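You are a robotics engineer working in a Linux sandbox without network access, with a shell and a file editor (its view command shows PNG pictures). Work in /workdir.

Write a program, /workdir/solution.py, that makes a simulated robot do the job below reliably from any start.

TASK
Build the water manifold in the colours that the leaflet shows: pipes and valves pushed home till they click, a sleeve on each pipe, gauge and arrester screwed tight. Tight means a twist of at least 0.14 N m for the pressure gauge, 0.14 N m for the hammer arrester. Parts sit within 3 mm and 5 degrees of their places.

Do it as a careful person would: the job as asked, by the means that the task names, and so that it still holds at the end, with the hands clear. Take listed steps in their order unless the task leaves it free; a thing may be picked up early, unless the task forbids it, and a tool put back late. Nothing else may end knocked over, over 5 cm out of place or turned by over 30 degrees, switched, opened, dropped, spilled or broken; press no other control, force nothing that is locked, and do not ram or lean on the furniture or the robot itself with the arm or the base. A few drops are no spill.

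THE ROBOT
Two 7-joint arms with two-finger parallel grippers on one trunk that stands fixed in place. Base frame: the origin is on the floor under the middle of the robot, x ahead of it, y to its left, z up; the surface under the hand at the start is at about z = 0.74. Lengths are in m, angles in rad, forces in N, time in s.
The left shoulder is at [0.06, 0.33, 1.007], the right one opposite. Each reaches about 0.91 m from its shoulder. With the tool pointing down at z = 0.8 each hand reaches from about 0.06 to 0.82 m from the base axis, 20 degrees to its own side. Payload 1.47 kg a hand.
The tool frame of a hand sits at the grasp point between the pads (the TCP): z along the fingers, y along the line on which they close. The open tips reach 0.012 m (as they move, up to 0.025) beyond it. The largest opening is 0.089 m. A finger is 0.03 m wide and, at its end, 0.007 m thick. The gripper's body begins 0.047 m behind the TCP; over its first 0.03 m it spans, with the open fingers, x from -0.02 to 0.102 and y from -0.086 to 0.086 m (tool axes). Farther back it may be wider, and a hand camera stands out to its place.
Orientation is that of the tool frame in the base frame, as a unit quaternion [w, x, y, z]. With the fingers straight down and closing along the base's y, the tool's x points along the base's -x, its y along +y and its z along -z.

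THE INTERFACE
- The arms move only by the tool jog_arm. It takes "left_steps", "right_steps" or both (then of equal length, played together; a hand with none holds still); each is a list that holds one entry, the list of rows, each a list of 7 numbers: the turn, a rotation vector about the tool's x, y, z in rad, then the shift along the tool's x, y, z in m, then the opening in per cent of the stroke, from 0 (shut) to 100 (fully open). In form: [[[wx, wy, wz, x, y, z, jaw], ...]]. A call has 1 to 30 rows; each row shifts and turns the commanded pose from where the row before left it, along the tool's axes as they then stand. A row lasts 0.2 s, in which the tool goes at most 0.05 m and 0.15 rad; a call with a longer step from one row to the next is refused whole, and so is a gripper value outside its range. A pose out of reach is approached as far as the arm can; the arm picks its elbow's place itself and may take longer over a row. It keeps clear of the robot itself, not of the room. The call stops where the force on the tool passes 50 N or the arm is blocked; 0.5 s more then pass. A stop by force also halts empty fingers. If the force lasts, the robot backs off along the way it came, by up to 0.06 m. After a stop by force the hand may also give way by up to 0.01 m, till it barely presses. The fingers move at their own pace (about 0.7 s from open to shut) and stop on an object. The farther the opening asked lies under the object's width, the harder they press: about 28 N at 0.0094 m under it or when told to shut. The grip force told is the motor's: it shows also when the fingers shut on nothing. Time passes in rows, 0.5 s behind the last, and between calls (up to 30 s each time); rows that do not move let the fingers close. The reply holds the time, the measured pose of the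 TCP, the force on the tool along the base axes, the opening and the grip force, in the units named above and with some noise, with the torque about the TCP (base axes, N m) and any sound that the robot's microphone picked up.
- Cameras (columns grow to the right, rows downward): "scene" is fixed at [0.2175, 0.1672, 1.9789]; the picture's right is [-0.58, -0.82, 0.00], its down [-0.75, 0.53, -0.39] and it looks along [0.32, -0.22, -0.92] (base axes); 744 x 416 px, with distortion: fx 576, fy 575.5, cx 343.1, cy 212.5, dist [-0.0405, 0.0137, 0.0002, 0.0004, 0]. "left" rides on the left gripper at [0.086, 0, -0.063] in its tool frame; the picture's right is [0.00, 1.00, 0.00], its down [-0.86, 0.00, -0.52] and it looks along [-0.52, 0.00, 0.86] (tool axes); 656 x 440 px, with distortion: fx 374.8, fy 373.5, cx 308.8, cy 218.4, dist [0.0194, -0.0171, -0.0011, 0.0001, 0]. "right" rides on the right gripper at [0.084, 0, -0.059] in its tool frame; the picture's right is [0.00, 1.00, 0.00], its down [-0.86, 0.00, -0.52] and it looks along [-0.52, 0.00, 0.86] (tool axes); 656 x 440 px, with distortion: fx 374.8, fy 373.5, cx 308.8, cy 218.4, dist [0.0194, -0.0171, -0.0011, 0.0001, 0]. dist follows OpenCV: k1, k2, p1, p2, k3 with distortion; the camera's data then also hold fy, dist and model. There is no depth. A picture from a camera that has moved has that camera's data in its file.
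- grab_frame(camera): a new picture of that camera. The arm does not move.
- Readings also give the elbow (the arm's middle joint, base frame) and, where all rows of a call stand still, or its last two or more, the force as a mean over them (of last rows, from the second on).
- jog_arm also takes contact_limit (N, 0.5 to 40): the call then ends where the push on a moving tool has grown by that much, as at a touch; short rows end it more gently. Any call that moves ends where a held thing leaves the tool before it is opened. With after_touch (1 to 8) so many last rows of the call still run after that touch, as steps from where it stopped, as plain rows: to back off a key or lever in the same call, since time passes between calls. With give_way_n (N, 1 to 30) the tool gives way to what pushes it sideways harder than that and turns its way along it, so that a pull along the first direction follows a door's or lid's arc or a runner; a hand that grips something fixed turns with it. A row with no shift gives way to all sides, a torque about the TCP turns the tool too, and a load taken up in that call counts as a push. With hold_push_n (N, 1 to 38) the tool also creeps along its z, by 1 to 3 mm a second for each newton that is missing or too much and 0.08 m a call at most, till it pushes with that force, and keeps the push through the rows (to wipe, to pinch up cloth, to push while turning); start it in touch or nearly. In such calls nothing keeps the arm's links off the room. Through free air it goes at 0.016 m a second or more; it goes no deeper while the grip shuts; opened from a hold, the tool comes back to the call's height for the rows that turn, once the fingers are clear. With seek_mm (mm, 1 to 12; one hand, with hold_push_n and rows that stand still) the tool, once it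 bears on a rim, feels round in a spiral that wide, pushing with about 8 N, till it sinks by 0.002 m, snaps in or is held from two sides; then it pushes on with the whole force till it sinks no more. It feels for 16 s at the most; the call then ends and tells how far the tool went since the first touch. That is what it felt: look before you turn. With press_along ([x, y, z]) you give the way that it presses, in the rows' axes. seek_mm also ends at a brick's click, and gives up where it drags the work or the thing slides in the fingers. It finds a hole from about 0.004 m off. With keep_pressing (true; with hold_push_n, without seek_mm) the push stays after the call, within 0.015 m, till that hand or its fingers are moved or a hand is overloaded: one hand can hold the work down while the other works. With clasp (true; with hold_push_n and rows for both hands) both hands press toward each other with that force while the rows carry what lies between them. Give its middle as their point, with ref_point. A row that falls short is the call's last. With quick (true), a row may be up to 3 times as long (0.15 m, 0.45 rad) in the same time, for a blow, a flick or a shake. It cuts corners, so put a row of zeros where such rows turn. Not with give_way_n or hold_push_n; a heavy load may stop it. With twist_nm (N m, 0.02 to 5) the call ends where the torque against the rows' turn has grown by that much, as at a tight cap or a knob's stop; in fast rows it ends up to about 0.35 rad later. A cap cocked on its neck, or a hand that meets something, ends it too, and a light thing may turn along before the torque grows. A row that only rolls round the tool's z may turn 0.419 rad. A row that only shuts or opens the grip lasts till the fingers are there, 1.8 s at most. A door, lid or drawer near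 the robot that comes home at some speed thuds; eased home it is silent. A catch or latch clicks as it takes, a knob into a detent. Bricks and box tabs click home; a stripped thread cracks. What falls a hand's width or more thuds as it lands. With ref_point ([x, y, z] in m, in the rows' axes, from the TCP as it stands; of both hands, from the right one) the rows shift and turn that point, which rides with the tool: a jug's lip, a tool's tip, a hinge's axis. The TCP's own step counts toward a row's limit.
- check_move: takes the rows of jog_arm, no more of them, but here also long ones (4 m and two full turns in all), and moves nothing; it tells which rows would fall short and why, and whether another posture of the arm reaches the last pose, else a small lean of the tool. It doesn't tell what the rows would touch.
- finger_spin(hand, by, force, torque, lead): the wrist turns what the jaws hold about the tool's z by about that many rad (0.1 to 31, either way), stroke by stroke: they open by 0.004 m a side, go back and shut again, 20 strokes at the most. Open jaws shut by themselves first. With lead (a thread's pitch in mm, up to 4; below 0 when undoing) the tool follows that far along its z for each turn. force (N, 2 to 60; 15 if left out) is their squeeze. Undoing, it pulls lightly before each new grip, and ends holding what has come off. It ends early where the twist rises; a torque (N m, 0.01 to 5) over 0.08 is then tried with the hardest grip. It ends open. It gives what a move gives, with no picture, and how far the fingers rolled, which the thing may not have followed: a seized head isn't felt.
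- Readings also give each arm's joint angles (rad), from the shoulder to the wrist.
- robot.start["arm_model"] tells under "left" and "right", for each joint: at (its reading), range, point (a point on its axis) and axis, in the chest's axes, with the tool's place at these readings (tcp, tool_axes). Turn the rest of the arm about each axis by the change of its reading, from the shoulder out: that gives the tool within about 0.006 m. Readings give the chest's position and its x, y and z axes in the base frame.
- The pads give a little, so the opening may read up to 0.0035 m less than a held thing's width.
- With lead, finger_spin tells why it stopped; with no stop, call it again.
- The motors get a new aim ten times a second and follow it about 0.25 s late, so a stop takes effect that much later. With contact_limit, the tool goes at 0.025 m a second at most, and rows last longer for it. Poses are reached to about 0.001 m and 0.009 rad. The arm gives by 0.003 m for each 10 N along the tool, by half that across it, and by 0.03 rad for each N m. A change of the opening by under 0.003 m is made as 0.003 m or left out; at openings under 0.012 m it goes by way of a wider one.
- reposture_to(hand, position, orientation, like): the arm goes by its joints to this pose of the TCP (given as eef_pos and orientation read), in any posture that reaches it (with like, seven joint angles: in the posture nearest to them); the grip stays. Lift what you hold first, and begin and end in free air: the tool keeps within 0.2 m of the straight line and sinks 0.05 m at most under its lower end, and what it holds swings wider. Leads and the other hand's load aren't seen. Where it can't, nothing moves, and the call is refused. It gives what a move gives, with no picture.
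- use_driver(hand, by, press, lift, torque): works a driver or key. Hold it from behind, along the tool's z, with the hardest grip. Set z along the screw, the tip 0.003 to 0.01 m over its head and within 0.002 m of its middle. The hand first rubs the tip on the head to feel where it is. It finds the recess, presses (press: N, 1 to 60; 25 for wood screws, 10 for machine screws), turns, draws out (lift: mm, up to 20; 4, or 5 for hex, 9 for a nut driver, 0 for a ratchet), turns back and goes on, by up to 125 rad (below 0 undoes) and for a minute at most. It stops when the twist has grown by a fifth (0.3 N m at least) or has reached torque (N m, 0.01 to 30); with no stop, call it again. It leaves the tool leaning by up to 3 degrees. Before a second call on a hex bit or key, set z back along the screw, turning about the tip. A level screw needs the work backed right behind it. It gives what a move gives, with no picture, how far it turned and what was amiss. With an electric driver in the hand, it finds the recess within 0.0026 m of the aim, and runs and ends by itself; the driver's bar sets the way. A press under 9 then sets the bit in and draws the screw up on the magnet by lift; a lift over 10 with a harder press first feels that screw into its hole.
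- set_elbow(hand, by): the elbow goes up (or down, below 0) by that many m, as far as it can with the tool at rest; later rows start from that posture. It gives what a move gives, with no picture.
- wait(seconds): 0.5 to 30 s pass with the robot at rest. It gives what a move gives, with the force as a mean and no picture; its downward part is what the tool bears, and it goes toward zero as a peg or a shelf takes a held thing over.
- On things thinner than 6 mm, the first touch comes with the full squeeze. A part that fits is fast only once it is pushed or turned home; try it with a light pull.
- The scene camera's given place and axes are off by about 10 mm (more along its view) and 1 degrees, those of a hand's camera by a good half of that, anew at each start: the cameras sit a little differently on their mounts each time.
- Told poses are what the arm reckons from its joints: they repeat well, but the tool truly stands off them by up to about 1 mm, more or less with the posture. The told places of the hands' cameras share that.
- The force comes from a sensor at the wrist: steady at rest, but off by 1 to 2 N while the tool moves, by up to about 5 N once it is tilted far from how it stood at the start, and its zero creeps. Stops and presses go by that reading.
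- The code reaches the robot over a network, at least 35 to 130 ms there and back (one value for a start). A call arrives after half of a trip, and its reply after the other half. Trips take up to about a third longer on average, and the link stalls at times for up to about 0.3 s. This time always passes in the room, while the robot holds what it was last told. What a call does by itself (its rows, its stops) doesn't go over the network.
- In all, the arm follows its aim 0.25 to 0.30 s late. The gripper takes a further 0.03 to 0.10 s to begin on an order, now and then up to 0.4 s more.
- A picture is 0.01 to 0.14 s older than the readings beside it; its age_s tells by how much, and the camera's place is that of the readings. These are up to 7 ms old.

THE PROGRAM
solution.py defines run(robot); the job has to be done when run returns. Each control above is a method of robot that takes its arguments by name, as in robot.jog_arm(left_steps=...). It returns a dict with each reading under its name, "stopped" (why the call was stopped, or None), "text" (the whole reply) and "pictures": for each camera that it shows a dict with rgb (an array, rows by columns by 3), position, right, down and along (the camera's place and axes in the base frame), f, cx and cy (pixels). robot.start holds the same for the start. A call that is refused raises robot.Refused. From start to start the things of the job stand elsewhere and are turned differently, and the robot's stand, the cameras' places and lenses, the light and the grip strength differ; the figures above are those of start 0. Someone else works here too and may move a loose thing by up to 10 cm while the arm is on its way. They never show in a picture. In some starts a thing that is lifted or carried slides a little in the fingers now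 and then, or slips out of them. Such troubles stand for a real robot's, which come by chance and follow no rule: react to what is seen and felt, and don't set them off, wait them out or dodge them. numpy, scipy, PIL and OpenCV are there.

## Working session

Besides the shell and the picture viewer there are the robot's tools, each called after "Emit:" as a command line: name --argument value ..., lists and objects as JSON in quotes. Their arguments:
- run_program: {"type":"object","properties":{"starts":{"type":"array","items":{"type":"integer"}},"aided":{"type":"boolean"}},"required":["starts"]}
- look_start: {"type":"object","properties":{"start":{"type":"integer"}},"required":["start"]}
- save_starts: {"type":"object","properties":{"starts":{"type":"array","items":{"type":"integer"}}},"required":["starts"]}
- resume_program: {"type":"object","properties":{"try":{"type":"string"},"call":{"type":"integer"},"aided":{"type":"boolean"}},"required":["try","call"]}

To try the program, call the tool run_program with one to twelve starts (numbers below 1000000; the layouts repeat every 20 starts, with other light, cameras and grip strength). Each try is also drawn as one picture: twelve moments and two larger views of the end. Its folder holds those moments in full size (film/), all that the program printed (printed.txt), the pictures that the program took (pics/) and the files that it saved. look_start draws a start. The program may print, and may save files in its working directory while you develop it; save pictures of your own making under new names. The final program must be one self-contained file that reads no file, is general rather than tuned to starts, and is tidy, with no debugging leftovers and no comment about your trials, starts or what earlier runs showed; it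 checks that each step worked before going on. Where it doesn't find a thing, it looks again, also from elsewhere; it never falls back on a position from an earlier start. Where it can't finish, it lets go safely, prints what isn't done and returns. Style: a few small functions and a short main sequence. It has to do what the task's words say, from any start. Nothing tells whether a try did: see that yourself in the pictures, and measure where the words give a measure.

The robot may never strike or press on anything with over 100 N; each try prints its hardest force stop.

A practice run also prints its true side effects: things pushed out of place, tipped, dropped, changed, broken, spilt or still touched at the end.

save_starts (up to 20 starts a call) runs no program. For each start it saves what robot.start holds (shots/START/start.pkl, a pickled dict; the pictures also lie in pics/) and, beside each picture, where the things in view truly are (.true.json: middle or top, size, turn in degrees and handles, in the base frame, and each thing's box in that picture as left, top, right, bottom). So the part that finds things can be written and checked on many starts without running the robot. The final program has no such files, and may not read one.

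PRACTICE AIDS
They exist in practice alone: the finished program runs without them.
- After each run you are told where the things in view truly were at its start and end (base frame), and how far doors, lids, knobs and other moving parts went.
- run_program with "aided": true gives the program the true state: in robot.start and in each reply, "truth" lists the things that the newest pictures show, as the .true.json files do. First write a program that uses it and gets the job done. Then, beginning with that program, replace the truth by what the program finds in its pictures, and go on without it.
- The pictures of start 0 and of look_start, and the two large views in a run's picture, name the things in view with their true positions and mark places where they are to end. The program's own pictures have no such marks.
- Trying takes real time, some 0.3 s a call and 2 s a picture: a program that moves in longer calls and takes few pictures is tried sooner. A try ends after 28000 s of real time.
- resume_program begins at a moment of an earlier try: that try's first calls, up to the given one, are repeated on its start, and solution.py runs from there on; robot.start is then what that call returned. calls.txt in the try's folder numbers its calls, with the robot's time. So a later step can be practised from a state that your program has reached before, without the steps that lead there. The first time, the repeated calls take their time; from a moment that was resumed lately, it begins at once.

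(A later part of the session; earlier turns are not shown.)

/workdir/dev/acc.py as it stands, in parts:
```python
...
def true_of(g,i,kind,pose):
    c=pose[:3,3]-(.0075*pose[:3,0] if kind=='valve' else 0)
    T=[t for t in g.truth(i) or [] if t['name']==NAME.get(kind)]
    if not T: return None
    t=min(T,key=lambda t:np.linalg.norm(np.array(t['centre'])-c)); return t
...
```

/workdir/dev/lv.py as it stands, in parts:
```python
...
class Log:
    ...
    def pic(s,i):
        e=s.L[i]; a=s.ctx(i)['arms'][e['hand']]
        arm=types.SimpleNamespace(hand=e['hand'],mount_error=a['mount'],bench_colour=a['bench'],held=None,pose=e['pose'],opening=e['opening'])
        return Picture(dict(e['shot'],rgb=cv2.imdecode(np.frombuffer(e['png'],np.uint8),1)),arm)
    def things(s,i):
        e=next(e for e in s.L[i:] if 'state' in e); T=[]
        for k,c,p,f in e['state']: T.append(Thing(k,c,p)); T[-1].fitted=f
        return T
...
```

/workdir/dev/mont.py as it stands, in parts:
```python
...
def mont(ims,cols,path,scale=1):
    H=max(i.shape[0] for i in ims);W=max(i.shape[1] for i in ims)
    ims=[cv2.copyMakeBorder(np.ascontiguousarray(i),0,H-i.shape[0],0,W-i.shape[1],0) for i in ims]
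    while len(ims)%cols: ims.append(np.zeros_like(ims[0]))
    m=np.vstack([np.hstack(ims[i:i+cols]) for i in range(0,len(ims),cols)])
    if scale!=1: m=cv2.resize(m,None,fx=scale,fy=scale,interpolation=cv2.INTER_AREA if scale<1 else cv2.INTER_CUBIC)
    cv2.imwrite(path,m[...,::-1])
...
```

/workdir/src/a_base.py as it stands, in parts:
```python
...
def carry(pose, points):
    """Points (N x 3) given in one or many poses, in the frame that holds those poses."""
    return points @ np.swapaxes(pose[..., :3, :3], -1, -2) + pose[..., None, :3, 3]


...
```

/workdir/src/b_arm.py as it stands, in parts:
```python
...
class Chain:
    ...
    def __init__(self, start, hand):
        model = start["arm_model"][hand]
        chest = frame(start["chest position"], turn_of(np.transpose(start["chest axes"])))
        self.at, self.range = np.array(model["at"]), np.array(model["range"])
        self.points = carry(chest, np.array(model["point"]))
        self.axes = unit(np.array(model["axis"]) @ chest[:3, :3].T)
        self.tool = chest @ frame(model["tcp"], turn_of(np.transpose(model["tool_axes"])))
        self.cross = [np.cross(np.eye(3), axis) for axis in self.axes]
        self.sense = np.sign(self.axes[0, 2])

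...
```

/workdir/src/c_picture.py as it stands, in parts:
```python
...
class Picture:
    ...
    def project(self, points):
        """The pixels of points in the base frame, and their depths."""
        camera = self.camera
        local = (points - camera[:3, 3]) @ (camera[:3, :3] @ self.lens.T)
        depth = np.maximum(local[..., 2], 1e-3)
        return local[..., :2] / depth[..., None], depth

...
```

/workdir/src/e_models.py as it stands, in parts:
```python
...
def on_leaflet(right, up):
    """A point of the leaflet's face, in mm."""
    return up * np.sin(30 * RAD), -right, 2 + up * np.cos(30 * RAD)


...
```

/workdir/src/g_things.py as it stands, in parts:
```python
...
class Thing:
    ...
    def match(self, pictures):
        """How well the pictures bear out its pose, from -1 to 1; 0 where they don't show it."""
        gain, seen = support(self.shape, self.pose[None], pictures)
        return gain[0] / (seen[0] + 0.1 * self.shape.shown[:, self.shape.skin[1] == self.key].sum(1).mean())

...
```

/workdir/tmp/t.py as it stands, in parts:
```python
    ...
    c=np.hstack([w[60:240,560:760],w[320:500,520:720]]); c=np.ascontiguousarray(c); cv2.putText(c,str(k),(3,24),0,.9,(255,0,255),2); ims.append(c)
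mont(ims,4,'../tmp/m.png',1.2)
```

```bash
cd /workdir; cat src/j_skills.py src/k_job.py; cat dev/t_log.py dev/lv.py dev/build.py
```

```text
# ---------------------------------------------------------------- handling one part

def look_around(arm, things):
    """A new picture in which the things and what the hand holds are accounted for."""
    picture = arm.look()
    if arm.held:
        arm.held.pose = picture.tool @ np.linalg.inv(arm.grip)
    for thing in things:
        picture.account_for(thing)
    return picture


def confirm(arm, thing, others):
    """Looks whether a loose part is where it is thought to be, and improves its pose."""
    picture, before = look_around(arm, others), thing.pose
    if thing.refine([picture], SLIDING * 0.7) < 0.2:
        thing.pose = None
        raise Setback("it is not where it was")
    if thing.kind != "valve":
        thing.pose[:3, :3] = frame(turn=np.cross(before[:3, 2], thing.pose[:3, 2]))[:3, :3] @ before[:3, :3]
    return np.abs(carry(thing.pose, thing.shape.corners) - carry(before, thing.shape.corners)).max()


def measure_grip(arm, others):
    """Looks how the part sits in the fingers: it may have slid or swung between the pads."""
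    picture, thing = look_around(arm, others), arm.held
    x, y, z = picture.tool[:3, :3].T
    lever = thing.pose[:3, 3] - carry(picture.tool, along(2, [0.016]))[0]
    play = np.array([[*0.002 * x, 0, 0, 0], [*0.0005 * y, 0, 0, 0], [*0.002 * z, 0, 0, 0],
                     [*0.04 * np.cross(y, lever), *0.04 * y], [0, 0, 0, *0.1 * (thing.kind == "valve") * thing.pose[:3, 2]],
                     np.zeros(6)])
    expected = thing.pose
    thing.pose = polish(thing.shape, expected, [picture], play)
    near, match = thing.pose, thing.match([picture])
    thing.pose = polish(thing.shape, search(thing.shape, expected[None], [picture], 2.5 * play), [picture], play)
    if thing.match([picture]) < match + 0.06:
        thing.pose = near
    arm.grip = np.linalg.inv(thing.pose) @ picture.tool
    if thing.match([picture]) < 0.1:
        raise Setback("it sits badly in the fingers")
    return picture


def take(thing, move, others):
    arm, room = move.arm, Room([*others, thing])
    arm.set_jaw(STROKE)
    travel(arm, room, overhead(arm, room, thing.pose @ move.grip, move.pick, 0.05)[1])
    if confirm(arm, thing, others) > 0.007:
        raise Setback("it has been moved")
    tool, arm.jaw = thing.pose @ move.grip, move.opening
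    arm.move(raised(tool, arm.aim[2, 3] - tool[2, 3]), settle=3)
    if not arm.move(tool, step=0.005, contact_limit=4):
        raise Setback("the fingers met something")
    arm.set_jaw(0)
    if not move.width - 0.005 < arm.opening < move.width + 0.003:
        arm.set_jaw(move.opening)
        thing.pose = None
        raise Setback("the fingers did not close on it")
    arm.held, arm.grip = thing, np.linalg.inv(thing.pose) @ arm.pose
    rise(arm, Room(others), 0.02)


def let_go(arm, things):
    thing = arm.held
    thing.pose, arm.held = arm.pose @ np.linalg.inv(arm.grip), None
    arm.set_jaw(min(STROKE, arm.opening + RELEASE))
    arm.move(overhead(arm, Room(things), arm.pose, arm.joints, 0.05)[0], step=0.012)


def set_down(arm, place, posture, others):
    """Puts the held part on the bench, and looks whether it stays so."""
    thing, room = arm.held, Room(others)
    travel(arm, room, overhead(arm, room, place @ arm.grip, posture, 0.015)[1])
    measure_grip(arm, others)
    arm.move(raised(place @ arm.grip, arm.aim[2, 3] - (place @ arm.grip)[2, 3]))
    arm.move(raised(place @ arm.grip, 0.006), step=0.005, contact_limit=3)
    if not arm.stopped:
        arm.move(raised(place @ arm.grip, -0.006), step=0.0012, contact_limit=2.5)
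    let_go(arm, [*others, thing])
    thing.pose = raised(thing.pose, TABLE - carry(thing.pose, thing.shape.corners)[:, 2].min())
    arm.set_jaw(STROKE)
    confirm(arm, thing, others)


def sight_socket(arm, posture, room, others):
    """Looks at the held part and, past it, at its socket."""
    thing = arm.held
    tool = seat(thing, FITS[thing.kind][0]) @ arm.grip
    aside = frame(-0.03 * unit(tool[:3, 0] * (1, 1, 0))) @ tool
    travel(arm, room, overhead(arm, room, aside, posture, 0.015)[1])
    picture = measure_grip(arm, others)
    thing.socket.pose = polish(thing.socket.shape, thing.socket.pose, [picture], np.diag([0.002, 0.002, 0, 0, 0, 0]))


def insert(arm, move, others):
    """Lowers the held part into its socket as far as it goes freely."""
    thing, room = arm.held, Room(others)
    mouth, bottom, _ = FITS[thing.kind]
    thing.home[:3, :3] = move.place[:3, :3]
    for _ in range(3):
        sight_socket(arm, move.put, room, others)
        tool = seat(thing, mouth) @ arm.grip
        travel(arm, room, overhead(arm, room, tool, move.put, 0.012)[1])
        arm.told = ""
        arm.move(raised(tool, 0.008), step=0.01, settle=1)
        goal = raised(tool, bottom - mouth - 0.002 * (thing.kind != "sleeve"))
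        arm.move(goal, step=0.003, contact_limit=4)
        if arm.pose[2, 3] > tool[2, 3] - 0.0028:
            arm.push(8, rows=3, seek_mm=3)
            arm.aim = arm.pose
            arm.move(raised(arm.pose, min(0, goal[2, 3] - arm.pose[2, 3])), step=0.003, contact_limit=4)
        if arm.pose[2, 3] < tool[2, 3] - 0.0028:
            return
        rise(arm, room, 0.015)
    raise Setback("it does not go into its socket")


def press_on_top(arm, thing):
    """Presses a part home with the shut finger tips."""
    arm.set_jaw(0)
    tool = arm.aim.copy()
    edge = tool[:3, :3] @ (-0.015 * np.sign(tool[2, 0]) * (abs(tool[2, 0]) > 0.05), 0, finger_reach(0))
    tool[:3, 3] = thing.pose[:3, 3] + thing.shape.corners[:, 2].max() * UP - edge
    above = arm.aim
    arm.move(raised(tool, above[2, 3] - tool[2, 3]))
    arm.move(raised(tool, -0.025), step=0.004, contact_limit=6)
    arm.push(38, rows=15)
    arm.move(raised(arm.aim, above[2, 3] - arm.aim[2, 3]))


def screw_tight(arm):
    thing, arm.held = arm.held, None
    arm.told = ""
    for _ in range(5):
        arm.call("finger_spin", hand=arm.hand, by=31, lead=1.41, torque=0.22)
        if "rose to the torque" in arm.told:
            break
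    arm.aim, arm.jaw, arm.held = arm.pose, arm.opening, thing
    return "rose to the torque" in arm.told


def fit(move, others):
    arm, thing = move.arm, move.arm.held
    insert(arm, move, others)
    done = screw_tight(arm) if thing.kind in SCREWED else True
    if thing.kind in ("pipe", "valve") and "snap" not in arm.told:
        arm.push(30)
    let_go(arm, [*others, thing])
    thing.pose = seat(thing, FITS[thing.kind][2])
    for _ in range(2):
        if thing.kind in ("pipe", "valve") and "snap" not in arm.told:
            press_on_top(arm, thing)
    arm.set_jaw(STROKE)
    confirm(arm, thing, others)
    thing.pose, thing.fitted = seat(thing, FITS[thing.kind][2]), done


# ---------------------------------------------------------------- the job

# Views of the left half of the bench: the point looked at (x, y), the tool's yaw and lean (degrees).
VIEWS = np.array([(0.45, 0.38, 0, 25), (0.76, 0.38, 0, 38), (0.74, 0.10, -25, 45), (0.48, 0.08, -70, 31),
                  (0.52, 0.22, 40, 3), (0.66, 0.28, 20, 60)])
# Where the leaflet's picture of the finished manifold shows each sleeve (mm to the right and up).
SLEEVE_SPOTS = {"red": ((-19.5, 62), (-4.3, 58.8), (11, 56)), "blue": ((-27.3, 48.8), (-11.7, 46), (3.7, 43))}
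SLEEVE_COLOURS = ("white", "yellow", "green", "orange", "red", "blue")


def viewing(target, yaw, lean, distance):
    """The tool's pose from which its camera sees the target a little above the picture's middle."""
    return leaning(yaw, lean, target) @ frame(-np.array([0.086, 0, -0.063]) - distance * unit([-0.39, 0, 0.92]))


class Job:
    def __init__(self, robot):
        self.arms = [Arm(robot, hand) for hand in ("left", "right")]
        self.board, self.leaflet, self.rack = self.things = [Thing(kind) for kind in ("board", "leaflet", "rack")]
        self.things, self.parts, self.surveys = list(self.things), [], 0

    def others(self, thing):
        return [other for other in self.things if other is not thing and other.pose is not None]

    def park(self, but=None):
        for arm in self.arms:
            if arm is not but and np.abs(arm.joints - arm.rest).max() > 0.05:
                travel(arm, Room(self.others(arm.held)), arm.rest)

    def photograph(self):
        """Pictures of the whole bench; each round takes them from somewhat other places."""
        pictures, room = [], Room(self.others(None))
        for arm in self.arms:
            self.park(but=arm)
            arm.set_jaw(STROKE)
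            views = VIEWS + min(self.surveys, 1) * DICE.uniform(-1, 1, VIEWS.shape) * (0.04, 0.05, 25, 8)
            x, y, yaw, lean = (views * (1, arm.side, arm.side * RAD, RAD)).T
            postures, strain = arm.chain.solve(viewing(np.column_stack([x, y, 0 * x + TABLE]), yaw, lean, 0.42))
            own = []
            for posture in postures[np.isfinite(strain) & (room.leeway(arm, postures) > 0.015)]:
                travel(arm, room, posture)
                own.append(arm.look())
            if arm.bench_colour is None:
                calibrate(arm, own)
            pictures += own
        self.surveys += 1
        return pictures

    def survey(self, pictures):
        """Checks every thing that isn't fitted against the pictures, and seeks those that are missing."""
        loose = [thing for thing in self.things if not thing.fitted]
        for thing in loose:
            if thing.pose is not None and thing.match(pictures) < 0:
                thing.pose = None
        for thing in loose:
            if thing.pose is None and locate(thing, pictures, self.others(thing)) < 0.1:
                thing.pose = None

    def read_leaflet(self):
        """The colours of the sleeves on each bar, from the inlet end on."""
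        target = carry(self.leaflet.pose, np.array([on_leaflet(0, 50)]) / 1000)[0]
        yaw, lean, distance = (grid.ravel() for grid in np.meshgrid(np.arange(-30, 31, 15) * RAD, (55 * RAD, 65 * RAD), (0.22, 0.26, 0.3)))
        tools = np.array([viewing(target, *view) for view in zip(yaw, lean, distance)])
        room, views = Room(self.others(None)), []
        for arm in self.arms:
            costs, postures = room.rate(arm, tools, STROKE, STROKE)
            costs += 10 * distance + np.where(room.leeway(arm, postures) > 0.02, 0, np.inf)
            views += [(cost, arm, posture) for cost, posture in zip(costs, postures) if np.isfinite(cost)]
        votes = 0
        for _, arm, posture in sorted(views, key=lambda view: view[0])[:6]:
            self.park(but=arm)
            travel(arm, room, posture)
            votes += sleeve_votes(arm.look(), self.leaflet)
            if np.sort(votes)[..., -1].min() > 30 > np.sort(votes)[..., -2].max():
                break
        return dict(zip(SLEEVE_SPOTS, np.array(SLEEVE_COLOURS)[votes.argmax(-1)].tolist()))

    def list_parts(self, sleeves):
        """The parts in the leaflet's order, each with its socket and the part that has to be there before it."""
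        def part(kind, colour, socket, needs=None):
            thing = Thing(kind, colour)
            thing.home, thing.socket, thing.needs = self.board.pose.copy(), socket, needs
            return thing

        def on_board(kind, colour, y):
            return Thing(kind, colour if kind == "port" else None, self.board.pose @ frame((BARS[colour] / 1000, y / 1000, 0)))

        gauge = part("gauge", None, on_board("thread", "blue", THREAD))
        arrester = part("arrester", None, on_board("thread", "red", THREAD), gauge)
        pipes = [part("pipe", colour, on_board("port", colour, y)) for colour in BARS for y in PORTS]
        stubs = [Thing("pipe", pipe.colour, seat(pipe, FITS["pipe"][2])) for pipe in pipes]
        rings = [part("sleeve", *facts) for facts in zip(sleeves["red"] + sleeves["blue"], stubs, pipes)]
        valves = [part("valve", stub.colour, stub, ring) for stub, ring in zip(stubs, rings)]
        self.parts = [gauge, arrester, *pipes, *rings, *valves]
        self.things += [*pipes, gauge, arrester, *valves, *sorted(rings, key=lambda ring: ring.colour == "white")]

    def share_out(self):
        """Gives parts that are alike to their sockets in the order from left to right."""
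        for sort in {(part.kind, part.colour) for part in self.parts}:
            alike = [part for part in self.parts if (part.kind, part.colour) == sort and part.pose is not None]
            poses = sorted((part.pose for part in alike), key=lambda pose: pose[1, 3])
            for part, pose in zip(sorted(alike, key=lambda part: part.socket.pose[1, 3]), poses):
                part.pose = pose

    def planner(self, part, whim=0.0):
        return Planner(self.arms, part, Room(self.others(part)), whim)

    def hemmed_in_later(self, part):
        """Whether the parts that are fitted before it will make it much harder to take."""
        earlier = [Thing(other.kind, other.colour, seat(other, FITS[other.kind][2])) for other in self.parts[:self.parts.index(part)]]
        now, later = (min(options.cost.min(initial=np.inf) for _, options, _ in Planner(self.arms, part, Room(things)).picks(part.pose))
                      for things in (self.others(part), self.others(part) + earlier))
        return later > now + 0.7

    def next_move(self, part, whim, may_fit):
        """The next move for the part, or else one that takes a neighbour out of its way."""
        near = sorted((other for other in self.parts if other.pose is not None and not other.fitted and gap(other.pose, part.pose) < 0.13),
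                      key=lambda other: gap(other.pose, part.pose))
        for thing in near:
            move = self.planner(thing, whim).plan(thing.pose, may_fit=may_fit and thing is part)
            if np.isfinite(move.cost):
                return thing, move
        part.pose = None
        raise Setback("no hand can take it")

    def carry_out(self, thing, move):
        others = self.others(thing)
        self.park(but=move.arm)
        take(thing, move, others)
        if move.final:
            fit(move, others)
        else:
            set_down(move.arm, move.place, move.put, others)

    def recover(self):
        """Gets the hands empty and free after a setback."""
        for arm in self.arms:
            rise(arm, Room(self.others(arm.held)))
            if arm.held:
                thing = arm.held
                planner = self.planner(thing)
                options = Grasps(arm.grip[None], *np.array([[arm.opening], [arm.opening], [0], [0]]))
                move = min((planner.best_move([(arm, options, arm.joints[None])], partial(places_for, spot), False)
                            for spot in planner.room.spots(arm.pose[1, 3]) for places_for in (planner.stood_at, planner.laid_at)), key=lambda move: move.cost)
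                set_down(arm, move.place, move.put, self.others(thing))

    def work_on(self, part, may_fit=True):
        """Fits a part, or only moves it to a free spot, and tries again after setbacks."""
        setbacks = 0
        for _ in range(12):
            try:
                self.recover()
                if part.pose is None:
                    self.survey(self.photograph())
                    continue
                thing, move = self.next_move(part, 0.3 * setbacks, may_fit)
                self.carry_out(thing, move)
                if part.fitted or (thing is part and not may_fit):
                    return
            except Setback as setback:
                setbacks += 1
                print(f"{part}: {setback}")


def sleeve_votes(picture, leaflet):
    """How much each spot of a sleeve on the leaflet looks like each colour."""
    pose = polish(leaflet.shape, leaflet.pose, [picture], SLIDING * 0.5)
    points = np.array([[on_leaflet(right + dx, up + dy) for dx in (-1, 0, 1) for dy in (-0.6, 0, 0.6)]
                       for spots in SLEEVE_SPOTS.values() for right, up in spots]) / 1000
    v, u = picture.index(picture.project(carry(pose, points))[0])
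    votes = picture.evidence[[MATERIALS.index(colour) for colour in SLEEVE_COLOURS]][:, v, u].mean(-1)
    return votes.T.reshape(2, 3, -1)


def run(robot):
    job = Job(robot)
    job.park()
    pictures = job.photograph()
    job.survey(pictures)
    job.list_parts(job.read_leaflet())
    job.survey(pictures)
    job.share_out()
    for part in job.parts:
        if part.pose is not None and job.hemmed_in_later(part):
            job.work_on(part, may_fit=False)
    for part in job.parts:
        if part.needs is None or part.needs.fitted:
            job.work_on(part)
    job.park()
    missing = [str(part) for part in job.parts if not part.fitted]
    print("Not fitted: " + ", ".join(missing) if missing else "The manifold is built.")
import pickle, time, traceback
LOG, _JOB, _N = [], [], [0, 0.0]
def _state():
    return [(t.kind, t.colour, None if t.pose is None else t.pose.copy(), t.fitted) for t in _JOB[0].things] if _JOB else []
def note(what, **k): LOG.append(dict(what=what, n=_N[0], t=_N[1], **k))
class _Robot:
    def __init__(s, r): s.r, s.start, s.Refused = r, r.start, r.Refused
    def __getattr__(s, name):
        def f(**k):
            try: rep = getattr(s.r, name)(**k)
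            except s.r.Refused as e:
                _N[0] += 1; note('refused', name=name, args=k, text=str(e)); raise
            _N[0] += 1; _N[1] = rep.get('time', _N[1])
            note('call', name=name, args=k, rep={a: b for a, b in rep.items() if a != 'pictures'})
            return rep
        return f
_P = Picture.__init__
def _pi(s, shot, arm):
    _P(s, shot, arm); s.no = len(LOG)
    note('pic', shot=dict(shot, rgb=None), png=cv2.imencode('.png', shot['rgb'])[1].tobytes(), pose=arm.pose, opening=arm.opening, hand=arm.hand)
Picture.__init__ = _pi
_J = Job.__init__
def _ji(s, robot): _J(s, robot); _JOB[:] = [s]
Job.__init__ = _ji
def _brief(x):
    if isinstance(x, Thing): return str(x)
    if isinstance(x, Arm): return x.hand
    if isinstance(x, Move): return x._replace(arm=x.arm and x.arm.hand)._asdict()
    if isinstance(x, (np.ndarray, float, int, bool, str, dict, np.floating, np.bool_)) or x is None: return x
    if isinstance(x, tuple): return [_brief(y) for y in x]
    return type(x).__name__
def _extra():
    j = _JOB[0]
    return dict(state=_state(), arms={a.hand: dict(grip=a.grip, held=a.held and j.things.index(a.held), pose=a.pose, mount=a.mount_error, bench=a.bench_colour) for a in j.arms},
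                sockets=[p.socket.pose.copy() for p in j.parts], cpu=time.process_time())
def _wrap(f, name):
    def g(*a, **k):
        note('in', name=name, args=[_brief(x) for x in a], **_extra())
        try: r = f(*a, **k)
        except Exception as e:
            note('exc', name=name, text=repr(e), **_extra()); raise
        note('out', name=name, res=_brief(r), **_extra()); return r
    return g
for _n in 'confirm measure_grip take let_go set_down sight_socket insert press_on_top screw_tight fit snap_home check_seat'.split():
    if _n in globals(): globals()[_n] = _wrap(globals()[_n], _n)
for _n in 'survey read_leaflet next_move recover work_on'.split():
    if hasattr(Job, _n): setattr(Job, _n, _wrap(getattr(Job, _n), _n))
_run = run
def run(robot):
    note('start', rep={a: b for a, b in robot.start.items() if a != 'pictures'})
    try: _run(_Robot(robot))
    except Exception: print(traceback.format_exc()[-900:])
    finally:
        note('end', **_extra()); pickle.dump(LOG, open('log.pkl', 'wb'))
"""log viewer: python3 lv.py RUN START [from to] """
from sv import *
import sys,re
np.set_printoptions(precision=3,suppress=True,linewidth=220)
class Log:
    def __init__(s,run,k):
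        s.L=pickle.load(open(glob.glob(f'/workdir/runs/{int(run):03d}_start{k}/log.pkl')[0],'rb')); s.k=k
    def ctx(s,i): return next(e for e in s.L[i:] if 'arms' in e and e['arms'][s.L[i].get('hand','left')]['bench'] is not None)
    def pic(s,i):
        e=s.L[i]; a=s.ctx(i)['arms'][e['hand']]
        arm=types.SimpleNamespace(hand=e['hand'],mount_error=a['mount'],bench_colour=a['bench'],held=None,pose=e['pose'],opening=e['opening'])
        return Picture(dict(e['shot'],rgb=cv2.imdecode(np.frombuffer(e['png'],np.uint8),1)),arm)
    def things(s,i):
        e=next(e for e in s.L[i:] if 'state' in e); T=[]
        for k,c,p,f in e['state']: T.append(Thing(k,c,p)); T[-1].fitted=f
        return T
    def pics(s,a=0,b=None): return [i for i,e in enumerate(s.L) if e['what']=='pic' and a<=e['n']<=(b or 1e9)]
    def truth(s,i):
        for e in s.L[i::-1]:
            if e['what']=='call' and e['name']=='grab_frame': return e['rep'].get('truth')
    def show(s,a=0,b=1e9,calls=True):
        for i,e in enumerate(s.L):
            if not a<=e['n']<=b: continue
            w=e['what']
            if w=='call' and calls and e['name']!='grab_frame':
                A,r=e['args'],e['rep']; h=A.get('hand') or ('left' if 'left_steps' in A else 'right')
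                o={k:v for k,v in A.items() if k not in('hand','left_steps','right_steps','position','orientation','like','press_along')}
                x=''
                if e['name']=='jog_arm':
                    R=np.array(A[h+'_steps'][0]); x=f"{len(R)}r {np.round(R[:,3:6].sum(0)*1000,1)}"
                    if not R[:,:6].any() and not o and r['stopped'] is None and s.L[i+1].get('name')=='grab_frame': continue
                q=r[h+'_orientation']; M=Rotation.from_quat([*q[1:],q[0]]).as_matrix()
                t=' | '.join(l for l in r['text'].split('\n') if not re.match(r'(time|left.|right.|chest|picture|stops so|stopped: None)',l))[:160]
                print(e['n'],f"{e['t']:.0f}s",h[0],e['name'][:3],x,o or '',np.round(np.array(r[h+'_eef_pos'])*1000,1),f"y{np.degrees(np.arctan2(-M[0,1],M[1,1])):.0f} l{np.degrees(np.arctan2(M[2,0],-M[2,2])):.0f}",'F',np.round(r[h+'_wrist_force'],0),f"o{r[h+'_opening']*1000:.1f}",t)
            elif w=='pic' and calls: print(e['n'],'  PIC',i)
            elif w=='refused': print(e['n'],'REFUSED',e['text'][:200])
            elif w=='exc' and e['name'] not in('fit','insert','sight_socket'): print(e['n'],'  EXC',e['name'],e['text'])
            elif w=='in' and e['name']=='work_on': print(e['n'],'=====',e['args'][1:])
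            elif w=='out' and e['name']=='next_move':
                t,m=e['res']; print(e['n'],'--',t,m['arm'],'final' if m['final'] else f"stop {m['place'][:3,3]} z{m['place'][2,2]:.1f}",f"cost {m['cost']:.1f} w {m['width']*1000:.1f} op {m['opening']*1000:.1f} grip",np.round(m['grip'][:3,3]*1000),np.round(m['grip'][:3,2],2))
            elif w=='out' and e['name'] in('confirm','read_leaflet','screw_tight'): print(e['n'],'  ',e['name'],e['res'])
    def view(s,idx,cols=2,scale=1,over=True,path='/workdir/tmp/m.png'):
        ims=[]
        for i in idx:
            p=s.pic(i); im=draw(p,s.things(i) if over else []); cv2.putText(im,f"{i} n{s.L[i]['n']}",(3,18),0,.6,(255,0,255),2); ims.append(im)
        mont(ims,cols,path,scale)
if __name__=='__main__':
    a=sys.argv; g=Log(a[1],a[2])
    g.show(int(a[3]),int(a[4])) if len(a)>3 else g.show(calls=False)
import sys,glob
src=''.join(open(f).read() for f in sorted(glob.glob('/workdir/src/*.py')))
for t in sys.argv[1:]: src+='\n'+open(f'/workdir/dev/{t}.py').read()
open('/workdir/solution.py','w').write(src)
```

View /workdir/start0/pics/000_scene.png

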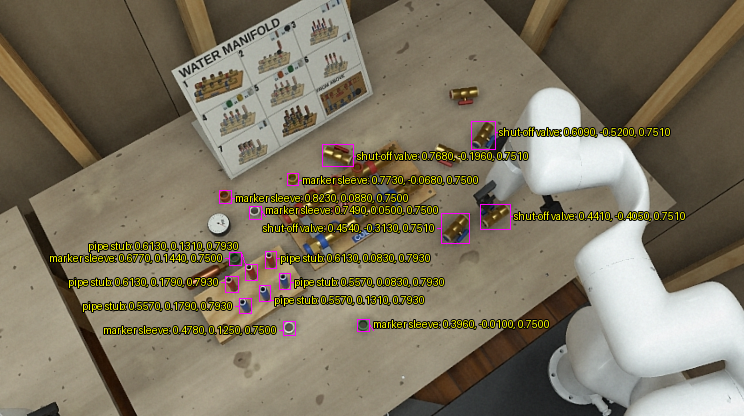

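```bash
cd /workdir; cat dev/sv.py dev/kinsim.py dev/fake.py dev/det.py dev/acc.py dev/mont.py; ls runs | tr '\n' ' '; ls runs/012_start0; ls tmp | head -50; du -sh runs
```

```text
import glob,types,pickle,os,json,time
from slog import *
exec(''.join(open(f).read() for f in sorted(glob.glob('/workdir/src/*.py'))))
np.set_printoptions(precision=2,suppress=True,linewidth=200)
def pics(k,cal=True,L=None):
    L=L or survey(k); arms={h:types.SimpleNamespace(hand=h,mount_error=np.zeros(6),bench_colour=None,held=None) for h in('left','right')}; P=[]
    for e in L:
        a=arms[e['hand']]; a.pose=e['pose']; a.opening=e['opening']; P.append(Picture(e,a))
    if cal:
        C=pickle.load(open('/workdir/tmp/cal.pkl','rb'))
        for h in arms:
            arms[h].mount_error=C[k,h]
            arms[h].bench_colour=np.median(np.vstack([p.rgb[:280:4,::4].reshape(-1,3) for p in P[:12] if p.arm.hand==h]),0)
    return arms,P
def truth(k): return json.load(open(f'/workdir/shots/{k}/pics/000_scene.true.json'))['things']
from mont import mont
def overlay(p,things,centre,r,s=400,gain=True):
    (px,),(d,)=p.project(np.array([centre])); h=r*375/d; k=s/2/h
    M=np.array([[1/k,0,px[0]-h],[0,1/k,px[1]-h]])
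    im=cv2.warpAffine(p.rgb,M,(s,s),flags=cv2.INTER_CUBIC|cv2.WARP_INVERSE_MAP)
    im=np.clip(im/p.arm.bench_colour*(180,170,155),0,255).astype(np.uint8)
    for sh,T in things:
        pts,dirs,m=sh.outline((np.linalg.inv(T)@p.camera)[:3,3])
        if not len(pts): continue
        for u in (p.project(carry(T,pts))[0]-px+h)*k: cv2.circle(im,(int(u[0]*16),int(u[1]*16)),16,(0,255,255),-1,cv2.LINE_AA,4)
    return im
def old(run):
    L=pickle.load(open(f'/workdir/runs/{run}_start0/log.pkl','rb'))
    for e in L: e['pose']=frame(e['p'],turn_of(np.array(e['R']))); e['opening']=e['open']
    arms,P0=pics(0); P=[]
    for e in L:
        a=arms[e['hand']]; a.pose=e['pose']; a.opening=e['opening']; P.append(Picture(e,a)); P[-1].tag=e.get('tag','')
    return P
COL=np.array([(255,0,0),(255,140,0),(150,70,30),(160,140,0),(255,255,0),(0,200,0),(0,60,255),(255,255,255),(170,170,220),(60,0,90),(230,190,150),(60,60,60),(0,0,0)],np.uint8)
def labels(p):
    e=p.evidence[:-1]; l=COL[e.argmax(0)]; l[e.max(0)<=0]=(110,110,110); l[p.depth<.13]//=2; return l
def draw(p,things,k=1):
    im=cv2.resize(p.rgb,None,fx=k,fy=k,interpolation=2)
    for t in things:
        if t.pose is None: continue
        pts,dirs,m=t.shape.outline((np.linalg.inv(t.pose)@p.camera)[:3,3])
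        if len(pts):
            for u in (p.project(carry(t.pose,pts))[0]+.5)*k-.5:
                if abs(u).max()<3000: cv2.circle(im,(int(u[0]*16),int(u[1]*16)),8,(0,255,255),-1,cv2.LINE_AA,4)
    return im
def found(k): return [Thing(*f) for f in pickle.load(open(f'/workdir/tmp/found{k}.pkl','rb'))]
"""whole flow on a kinematic fake robot (no pictures)"""
from sv import *
import sys
import sv; G=vars(sv)
class Bot:
    class Refused(Exception): pass
    def __init__(s,k):
        s.start=pickle.load(open(f'/workdir/shots/{k}/start.pkl','rb')); s.start.setdefault('stopped',None); s.start.setdefault('text','')
        s.ch={h:Chain(s.start,h) for h in('left','right')}; s.q={h:np.array(s.start[h+'_joint angles']) for h in s.ch}; s.op={h:.089 for h in s.ch}; s.width=0; s.n=0; s.short=[]
    def rep(s,text=''):
        s.n+=1; r=dict(stopped=None,text=text)
        for h in s.ch:
            T=s.ch[h].forward(s.q[h][None])[0][0]; x,y,z,w=Rotation.from_matrix(T[:3,:3]).as_quat()
            r.update({h+'_orientation':[w,x,y,z],h+'_eef_pos':T[:3,3],h+'_joint angles':s.q[h],h+'_wrist_force':[0,0,0],h+'_opening':s.op[h]})
        return r
    def jog_arm(s,left_steps=None,right_steps=None,**o):
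        h='left' if left_steps else 'right'; T=s.ch[h].forward(s.q[h][None])[0][0]
        rows=(left_steps or right_steps)[0]; assert len(rows)<=30
        for r in rows:
            assert np.linalg.norm(r[:3])<=.15 and np.linalg.norm(r[3:6])<=.05
            T=T@frame(r[3:6],r[:3])
        if np.any(np.array(rows)[:,:6]):
            q,ok=s.ch[h].follow(T[None],s.q[h][None],30); s.q[h]=q[0]
            if not ok[0]: s.short.append(T[:3,3])
        s.op[h]=max(rows[-1][6]*.00089,s.width)
        return s.rep('snap')
    def reposture_to(s,hand,like,**k): s.q[hand]=np.array(like); return s.rep()
    def finger_spin(s,**k): return s.rep('rose to the torque')
def lean_of(T): return np.degrees(np.arctan2(T[2,0],-T[2,2]))
def say(t,m):
    a,b=t.pose@m.grip,m.place@m.grip
    return f"{t.kind[0]}{m.arm.hand[0].upper()}{'F' if m.final else 'S' if abs(m.place[2,2])>.9 else 'L'}({lean_of(a):.0f},{lean_of(b):.0f}){m.cost:.1f}"
def sim(k):
    bot=Bot(k); F=found(k); out=[]; t0=time.time()
    def locate_(thing,*a,**kw):
        f=next((f for f in F if (f.kind,f.colour)==(thing.kind,thing.colour)),None)
        if f is None: return -1
        F.remove(f); thing.pose=f.pose; return 1
    def co(s,t,m): out.append(say(t,m)); bot.width=m.width-.001; CO(s,t,m)
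    G.update(locate=locate_,calibrate=lambda *a:0,confirm=lambda *a,**k:0,measure_grip=lambda *a,**k:None,polish=lambda sh,p,*a,**k:p,
             sleeve_votes=lambda *a:100*np.eye(6)[[[0,1,2],[0,2,3]]],print=lambda *a:out.append('**'+' '.join(a)+'**'))
    Arm.look=lambda s:None; Thing.match=lambda *a:1; Job.carry_out=co
    try: run(bot)
    finally: sys.stdout.write(f"{k} {time.time()-t0:.0f}s calls {bot.n} short {np.round(bot.short,2).tolist()} "+' '.join(out)+'\n'); sys.stdout.flush()
CO=Job.carry_out
if __name__=='__main__':
    for k in eval(sys.argv[1]): sim(k)
from sv import *
import sys
class Bot:
    class Refused(Exception): pass
    def __init__(s,k): s.start=pickle.load(open(f'/workdir/shots/{k}/start.pkl','rb')); s.start.setdefault('stopped',None); s.start.setdefault('text','')
def job_for(k):
    job=Job(Bot(k)); F=found(k)
    for t,f in zip(job.things,F): t.pose=f.pose
    job.list_parts({'red':['white','yellow','green'],'blue':['white','green','orange']})
    F=F[3:]
    for t in job.things[3:]:
        f=next(f for f in F if (f.kind,f.colour)==(t.kind,t.colour)); F.remove(f); t.pose=f.pose
    job.share_out(); return job
def lean_of(T): return np.degrees(np.arctan2(T[2,0],-T[2,2]))
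def say(job,t,m):
    a,b=t.pose@m.grip,m.place@m.grip
    return f"{t.kind[0]}{m.arm.hand[0].upper()}{'F' if m.final else 'S' if m.place[2,2]>.9 or m.place[2,2]<-.9 else 'L'}({lean_of(a):.0f},{lean_of(b):.0f}){m.cost:.1f}"
def sim(k):
    job=job_for(k); out=[]; t0=time.time()
    def work(p,may_fit=True):
        for _ in range(5):
            try: t,m=job.next_move(p,0,may_fit)
            except Setback: out.append(f'**FAIL {p}**'); return
            out.append(('' if t is p else '+')+say(job,t,m)); t.pose=m.place
            if m.final: t.home[:3,:3]=m.place[:3,:3]; t.pose=seat(t,FITS[t.kind][2]); t.fitted=True
            if p.fitted or (t is p and not may_fit): return
        out.append('**LOOP**')
    for p in job.parts:
        if p.pose is not None and job.hemmed_in_later(p): work(p,False)
    out.append('|')
    for p in job.parts: work(p)
    print(k,f'{time.time()-t0:.0f}s',*out,flush=True)
if __name__=='__main__':
    for k in eval(sys.argv[1]): sim(k)
from sv import *
import sys
def detect(k):
    arms,P=pics(k); P=P[:12]; found=[]; out=[]
    for kind,col in [('board',None),('leaflet',None),('rack',None)]:
        t=Thing(kind,col); m=locate(t,P,found); found.append(t); out.append(f'{kind[0]}{m:.2f}')
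    for kind,col in [('pipe',c) for c in('red','blue') for _ in range(3)]+[('gauge',None),('arrester',None)]+[('valve',c) for c in('red','blue') for _ in range(3)]+[('sleeve',c) for c in('green','green','yellow','orange','white','white')]:
        t=Thing(kind,col); m=locate(t,P,found); found.append(t); out.append(f'{kind[0]}{m:.2f}')
    err=[]
    for t in truth(k):
        c=np.array(t['centre']); d=[np.linalg.norm((f.pose@[-.0075*(f.kind=='valve'),0,0,1])[:3]-c) for f in found if f.kind in t['name'] and f.pose is not None]; err.append(min(d+[1])*1000)
    return found,P,' '.join(out),np.array(err)
if __name__=='__main__':
    for k in eval(sys.argv[1]):
        t0=time.time(); found,P,o,err=detect(k); print(k,o,'| err %.1f %.1f %.1f'%(err[:6].max(),err[6:12].max(),err[12:].max()),'%.0fs'%(time.time()-t0),flush=True)
        pickle.dump([(f.kind,f.colour,f.pose) for f in found],open(f'../tmp/found{k}.pkl','wb'))
from lv import *
NAME={'pipe':'pipe stub','sleeve':'marker sleeve','valve':'shut-off valve'}
def true_of(g,i,kind,pose):
    c=pose[:3,3]-(.0075*pose[:3,0] if kind=='valve' else 0)
    T=[t for t in g.truth(i) or [] if t['name']==NAME.get(kind)]
    if not T: return None
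    t=min(T,key=lambda t:np.linalg.norm(np.array(t['centre'])-c)); return t
def err(kind,pose,t,R=np.eye(3)): return np.round((pose[:3,3]-(.0075*pose[:3,0] if kind=='valve' else 0)-t['centre'])@R*1000,1)
def tilt(p): return np.degrees(np.arccos(abs(p[2,2]).clip(0,1)))
if __name__=='__main__':
  for k in eval(sys.argv[2]):
    g=Log(sys.argv[1],k)
    for i,e in enumerate(g.L):
        if e['what']=='in' and e['name']==sys.argv[3]:
            j=next(j for j in range(i+1,len(g.L)) if g.L[j]['what'] in('out','exc') and g.L[j]['name']==e['name']); o=g.L[j]; h=e['args'][0]; tool=o['arms'][h]['pose']
            if e['name']=='confirm':
                idx=[n for n,(a,b) in enumerate(zip(e['state'],o['state'])) if a[2] is not None and (b[2] is None or np.any(a[2]!=b[2]))]
                if not idx: continue
                n=idx[0]; a,b=e['state'][n][2],o['state'][n][2]; R=np.eye(3)
            else:
                n=e['arms'][h]['held']; a,b=(tool@np.linalg.inv(x['arms'][h]['grip']) for x in(e,o)); R=tool[:3,:3]
            kind=e['state'][n][0]; t=true_of(g,j,kind,a)
            if b is None: b=a*np.nan
            print(k,e['n'],'pic',i+3,h[0],e['state'][n][1],kind,o['what'],f"tilt {tilt(a):.1f}->{tilt(b):.1f}",*(('true',t['tilt'],'prior',err(kind,a,t,R),'after',err(kind,b,t,R)) if t else ('change',np.round((b-a)[:3,3]@R*1000,1))))
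import sys,pickle,cv2,numpy as np
def mont(ims,cols,path,scale=1):
    H=max(i.shape[0] for i in ims);W=max(i.shape[1] for i in ims)
    ims=[cv2.copyMakeBorder(np.ascontiguousarray(i),0,H-i.shape[0],0,W-i.shape[1],0) for i in ims]
    while len(ims)%cols: ims.append(np.zeros_like(ims[0]))
    m=np.vstack([np.hstack(ims[i:i+cols]) for i in range(0,len(ims),cols)])
    if scale!=1: m=cv2.resize(m,None,fx=scale,fy=scale,interpolation=cv2.INTER_AREA if scale<1 else cv2.INTER_CUBIC)
    cv2.imwrite(path,m[...,::-1])
if __name__=='__main__':
    L=pickle.load(open(sys.argv[1],'rb')); idx=eval(sys.argv[2]); cols=int(sys.argv[3]); sc=float(sys.argv[4]) if len(sys.argv)>4 else 1
    ims=[]
    for i in idx:
        im=L[i]['rgb'].copy(); cv2.putText(im,f"{i} {L[i].get('tag','')}",(3,18),0,.6,(255,0,255),2); ims.append(im)
    mont(ims,cols,'tmp/m.png',sc)
002_start1 003_start0 004_start0 005_start0 006_start0 007_start0 008_start0 009_start0 009_start1 009_start2 009_start3 009_start4 009_start5 009_start6 009_start7 009_start8 009_start9 010_start10 010_start11 010_start12 010_start13 010_start14 010_start15 010_start16 010_start17 010_start18 010_start19 011_start0 011_start1 011_start5 011_start9 012_start0 012_start1 012_start9 calls.txt
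film
film.png
log.pkl
pics
printed.txt
solution.py
a.png
cal.pkl
cal12.pkl
col.pkl
d0.txt
d1.txt
found0.pkl
found1.pkl
found10.pkl
found11.pkl
found12.pkl
found13.pkl
found14.pkl
found15.pkl
found16.pkl
found17.pkl
found18.pkl
found19.pkl
found2.pkl
found3.pkl
found4.pkl
found5.pkl
found6.pkl
found7.pkl
found8.pkl
found9.pkl
fx4.pkl
l005.png
l007.png
l009.png
m.png
m1.png
m2.png
sc0.png
sc1.png
sc2.png
sc3.png
sc4.png
t.py
1.5G	runs
```

```bash
cd /workdir/dev; cat > x.py <<'EOF'
from acc import *
for k in (0,1,9):
    g=Log(12,k); L=g.L
    for i,e in enumerate(L):
        if e['what']=='out' and e['name']=='take':
            h=[h for h in e['arms'] if e['arms'][h]['held'] is not None][0]; n=e['arms'][h]['held']; kind=e['state'][n][0]; P=e['state'][n][2]
            t0=true_of(g,i,kind,P)
            if t0 is None: continue
            T0=P@e['arms'][h]['grip']; c0=(np.linalg.inv(T0)@[*t0['centre'],1])[:3]
            out=f"{k} n{e['n']} {kind} tilt0 {t0['tilt']:.0f} c0 {np.round(c0*1000,1)} g0 {np.round(-T0[2,:3],1)}"
            for j in range(i+1,len(L)):
                f=L[j]
                if f['what']=='in' and f['name'] in('let_go','take','recover'): break
                if f['what']=='call' and 'left the tool' in f['rep']['text']: out+=' LEFT'
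                if f['what']=='pic':
                    t=true_of(g,j,kind,f['pose']@np.linalg.inv(e['arms'][h]['grip']))
                    if t is None: continue
                    c=(np.linalg.inv(f['pose'])@[*t['centre'],1])[:3]
                    out+=f" | d{np.round((c-c0)*1000,1)} tilt {t['tilt']:.0f}"
            print(out[:200])
EOF
OMP_NUM_THREADS=1 python3 x.py; grep -c "left the tool" ../runs/012_start*/calls.txt; cat ../runs/012_start0/printed.txt | head -30
```

```text
0 n512 pipe tilt0 0 c0 [-1.1 -1.2 35.9] g0 [-0.2 -0.   1. ] | d[0.5 1.1 0.1] tilt 0
0 n548 pipe tilt0 0 c0 [-1.7  0.6 36.8] g0 [-0.2 -0.   1. ] | d[0.2 0.1 0. ] tilt 0
0 n632 sleeve tilt0 0 c0 [-0.3  1.1 19.5] g0 [-0.2 -0.   1. ] | d[-0.2 -0.8 -2.6] tilt 0
0 n857 pipe tilt0 0 c0 [ 2.5  0.6 36.3] g0 [-0. -0.  1.] | d[-0.9  0.3 -0. ] tilt 0
0 n944 pipe tilt0 96 c0 [18.7  0.8 23.5] g0 [-0.2  0.   1. ] | d[ 3.  -0.2  0.9] tilt 96
0 n970 pipe tilt0 90 c0 [ 1.1  1.2 40.1] g0 [-0.9  0.   0.5] | d[-2.4 -1.7  0.3] tilt 0
0 n1008 pipe tilt0 0 c0 [ 2.5  0.6 36.4] g0 [0. 0. 1.] | d[ 0.4 -0.7 -0.4] tilt 0
0 n1470 pipe tilt0 0 c0 [ 2.2  0.5 37.2] g0 [ 0. -0.  1.] | d[ 0.3  0.5 -0.4] tilt 0
0 n2061 pipe tilt0 0 c0 [ 3.3  0.3 36.2] g0 [ 0. -0.  1.] | d[-3.9  0.3  2.3] tilt 8
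0 n2598 sleeve tilt0 0 c0 [ 1.4 -0.3 16.3] g0 [0. 0. 1.]
0 n2622 sleeve tilt0 0 c0 [ 1.3  1.1 17.2] g0 [0. 0. 1.]
0 n2684 sleeve tilt0 90 c0 [-7.2  1.9 21.4] g0 [-0.9 -0.   0.5] | d[ 0.  -2.1 -1.3] tilt 179
0 n2777 sleeve tilt0 180 c0 [ 0.8  1.2 16.5] g0 [ 0. -0.  1.] | d[ 0.2  0.  -0.7] tilt 180
0 n2829 sleeve tilt0 180 c0 [ 1.  -0.8 16. ] g0 [ 0. -0.  1.] | d[-0.2  1.2  0.5] tilt 180
1 n96 valve tilt0 90 c0 [ 1.4 -0.7 18.1] g0 [ 0.3 -0.   0.9]
9 n95 valve tilt0 90 c0 [-4.6 -1.9 21.4] g0 [-0.7  0.   0.7]
9 n121 valve tilt0 90 c0 [-87.9 -70.8  73.3] g0 [0.5 0.  0.9] | d[ 94.   69.9 -57. ] tilt 1
9 n350 pipe tilt0 0 c0 [ 1.5  0.5 36.5] g0 [0. 0. 1.] | d[-0.4 -0.5  0.5] tilt 0
9 n436 pipe tilt0 90 c0 [ 7.2 -2.4 36.4] g0 [-0.7 -0.   0.7] | d[0.2 1.7 0.8] tilt 179
9 n472 pipe tilt0 0 c0 [ 1.  -0.7 35.9] g0 [0. 0. 1.] | d[-0.1  0.5  0.3] tilt 1
9 n558 pipe tilt0 0 c0 [-1. -0. 37.] g0 [-0.2  0.   1. ] | d[-0.2 -0.8 -0.3] tilt 0
9 n649 pipe tilt0 90 c0 [ 0.7 -2.  23.7] g0 [-0.3  0.   0.9] | d[ 0.5  1.8 -0. ] tilt 90
9 n675 pipe tilt0 90 c0 [-9.6 -1.7 23.5] g0 [-0.9 -0.   0.5] | d[-0.5  2.  -0.8] tilt 179
9 n704 pipe tilt0 180 c0 [ 8.6 -1.7 36.6] g0 [-0. -0.  1.] | d[-0.5  1.5  0.1] tilt 180
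9 n742 pipe tilt0 0 c0 [ 0.2 -1.8 36.9] g0 [-0.  0.  1.] | d[0.1 1.8 0.2] tilt 1
9 n824 sleeve tilt0 0 c0 [ 3.4 -1.3 16.6] g0 [-0. -0.  1.] | d[-0.6 -0.1  0.1] tilt 0
9 n1020 pipe tilt0 0 c0 [ 0.4 -2.2 36.6] g0 [0. 0. 1.] | d[ 0.3  1.8 -0.3] tilt 0
9 n1051 pipe tilt0 0 c0 [ 2.3 -1.3 37.2] g0 [0. 0. 1.] | d[0.5 1.  0.5] tilt 0
9 n1389 sleeve tilt0 0 c0 [-4.9 -1.6 22.7] g0 [-0.7 -0.   0.7] | d[ 0.6  1.5 -0.2] tilt 0 | d[-0.1  1.7 -0.4] tilt 6
9 n1954 sleeve tilt0 0 c0 [-1.2 -1.8 17.5] g0 [-0. -0.  1.] | d[0.7 1.5 0. ] tilt 0
9 n2039 sleeve tilt0 0 c0 [ 0.6 -0.8 16.5] g0 [-0. -0.  1.] | d[1.  0.4 0.3] tilt 0
9 n2602 sleeve tilt0 0 c0 [ 0.3 -0.8 17.2] g0 [ 0. -0.  1.] | d[-0.1  1.2 -0.3] tilt 0
../runs/012_start0/calls.txt:0
../runs/012_start1/calls.txt:0
../runs/012_start9/calls.txt:0
gauge: the arm was stopped on its way
gauge: the arm was stopped on its way
gauge: it slipped out of the fingers
arrester: it is not where it was
arrester: it is not where it was
arrester: it is not where it was
arrester: the fingers did not close on it
arrester: it has been moved
arrester: the fingers did not close on it
red pipe: it is not where it was
red pipe: it is not where it was
red pipe: no hand can take it
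red pipe: no hand can take it
red pipe: no hand can take it
red pipe: no hand can take it
red pipe: no hand can take it
red pipe: it is not where it was
blue pipe: it is not where it was
blue pipe: no hand can take it
blue pipe: no hand can take it
blue pipe: it is not where it was
blue pipe: it is not where it was
blue pipe: it is not where it was
white sleeve: the arm was stopped on its way
white sleeve: the arm was stopped on its way
white sleeve: it slipped out of the fingers
white sleeve: it sits badly in the fingers
white sleeve: it is not where it was
white sleeve: it sits badly in the fingers
white sleeve: it sits badly in the fingers
```

```bash
cd /workdir/dev; cat > x.py <<'EOF'
from lv import *
import collections
C=collections.Counter()
for k in (0,1,9):
    g=Log(12,k)
    for e in g.L:
        if e['what']=='call':
            for l in e['rep']['text'].split('\n'):
                if not re.match(r'(time|left.|right.|chest|picture|stops so|stopped: None)',l): C[re.sub(r'[-\d.]+','#',l)[:200]]+=1
for l,n in C.most_common(): print(n,l)
g=Log(12,0); print(np.array(g.L[0]['rep']['arm_model']['left']['range']))
def rect(p,pose,x0,x1,y0,y1,s):
    R,U=np.meshgrid(np.arange(x0,x1,1/s),np.arange(y1,y0,-1/s))
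    pts=np.stack(np.broadcast_arrays(*on_leaflet(R,U)),-1)/1000
    return cv2.remap(p.rgb,np.float32(p.project(carry(pose,pts))[0]),None,cv2.INTER_CUBIC)
ims=[]
for k in (0,1,9):
    g=Log(12,k); a=next(i for i,e in enumerate(g.L) if e['what']=='in' and e['name']=='read_leaflet'); b=next(i for i,e in enumerate(g.L) if e['what']=='out' and e['name']=='read_leaflet')
    I=[i for i in range(a,b) if g.L[i]['what']=='pic']; print(k,I)
    ims.append(rect(g.pic(I[0]),g.things(a)[1].pose,-215,215,0,200,2.6))
mont(ims[:2],1,'../tmp/m.png')
EOF
OMP_NUM_THREADS=1 python3 x.py
```

```text
1236 taken
38 stopped (right hand): the force on the tool passed its limit at # N (the readings are from after the stop); the commanded pose is now the measured one
24 stopped in row # (left hand): the force on the tool changed by as much as was asked; the commanded pose now lies on the row's line, as far along as the tool got
17 stopped in row # (right hand): the force on the tool changed by as much as was asked; the commanded pose now lies on the row's line, as far along as the tool got
7 fingers rolled: #
7 strokes: #
7 the right forearm leant on something, up to # N
4 stopped: the jaws are shut, and hold nothing
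4 heard: snap
3 stopped (left hand): the force on the tool passed its limit at # N (the readings are from after the stop); the commanded pose is now the measured one
3 the left tool went since the first touch: [#, #, #]
3 heard: thud
2 stopped (left hand): the held thing left the tool; the commanded pose is now the measured one
2 the right tool went since the first touch: [#, #, #]
2 stopped in row # (right hand): it sank and bears again, or is held from two sides; the commanded pose is now the measured one
2 stopped in row # (left hand): it sank and bears again, or is held from two sides; the commanded pose is now the measured one
1 stopped: the twist at the wrist rose to the torque asked for
1 heard: thud, thud, thud
1 stopped: the grip shut on nothing
1 stopped in row # (left hand): the held thing left the tool; the commanded pose is now the measured one
1 stopped (right hand): the held thing left the tool; the commanded pose is now the measured one
1 stopped (right hand): the arm was blocked; the commanded pose is now the measured one
1 stopped in row # (left hand): the force on the tool passed its limit at # N (the readings are from after the stop); the commanded pose is now the measured one
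[[-3.054  3.054]
 [-2.025  2.059]
 [-3.054  3.054]
 [-0.052  3.159]
 [-3.054  3.054]
 [-1.658  3.107]
 [-3.054  3.054]]
0 [71]
1 [69, 76, 83, 90, 97, 104]
9 [69]
```

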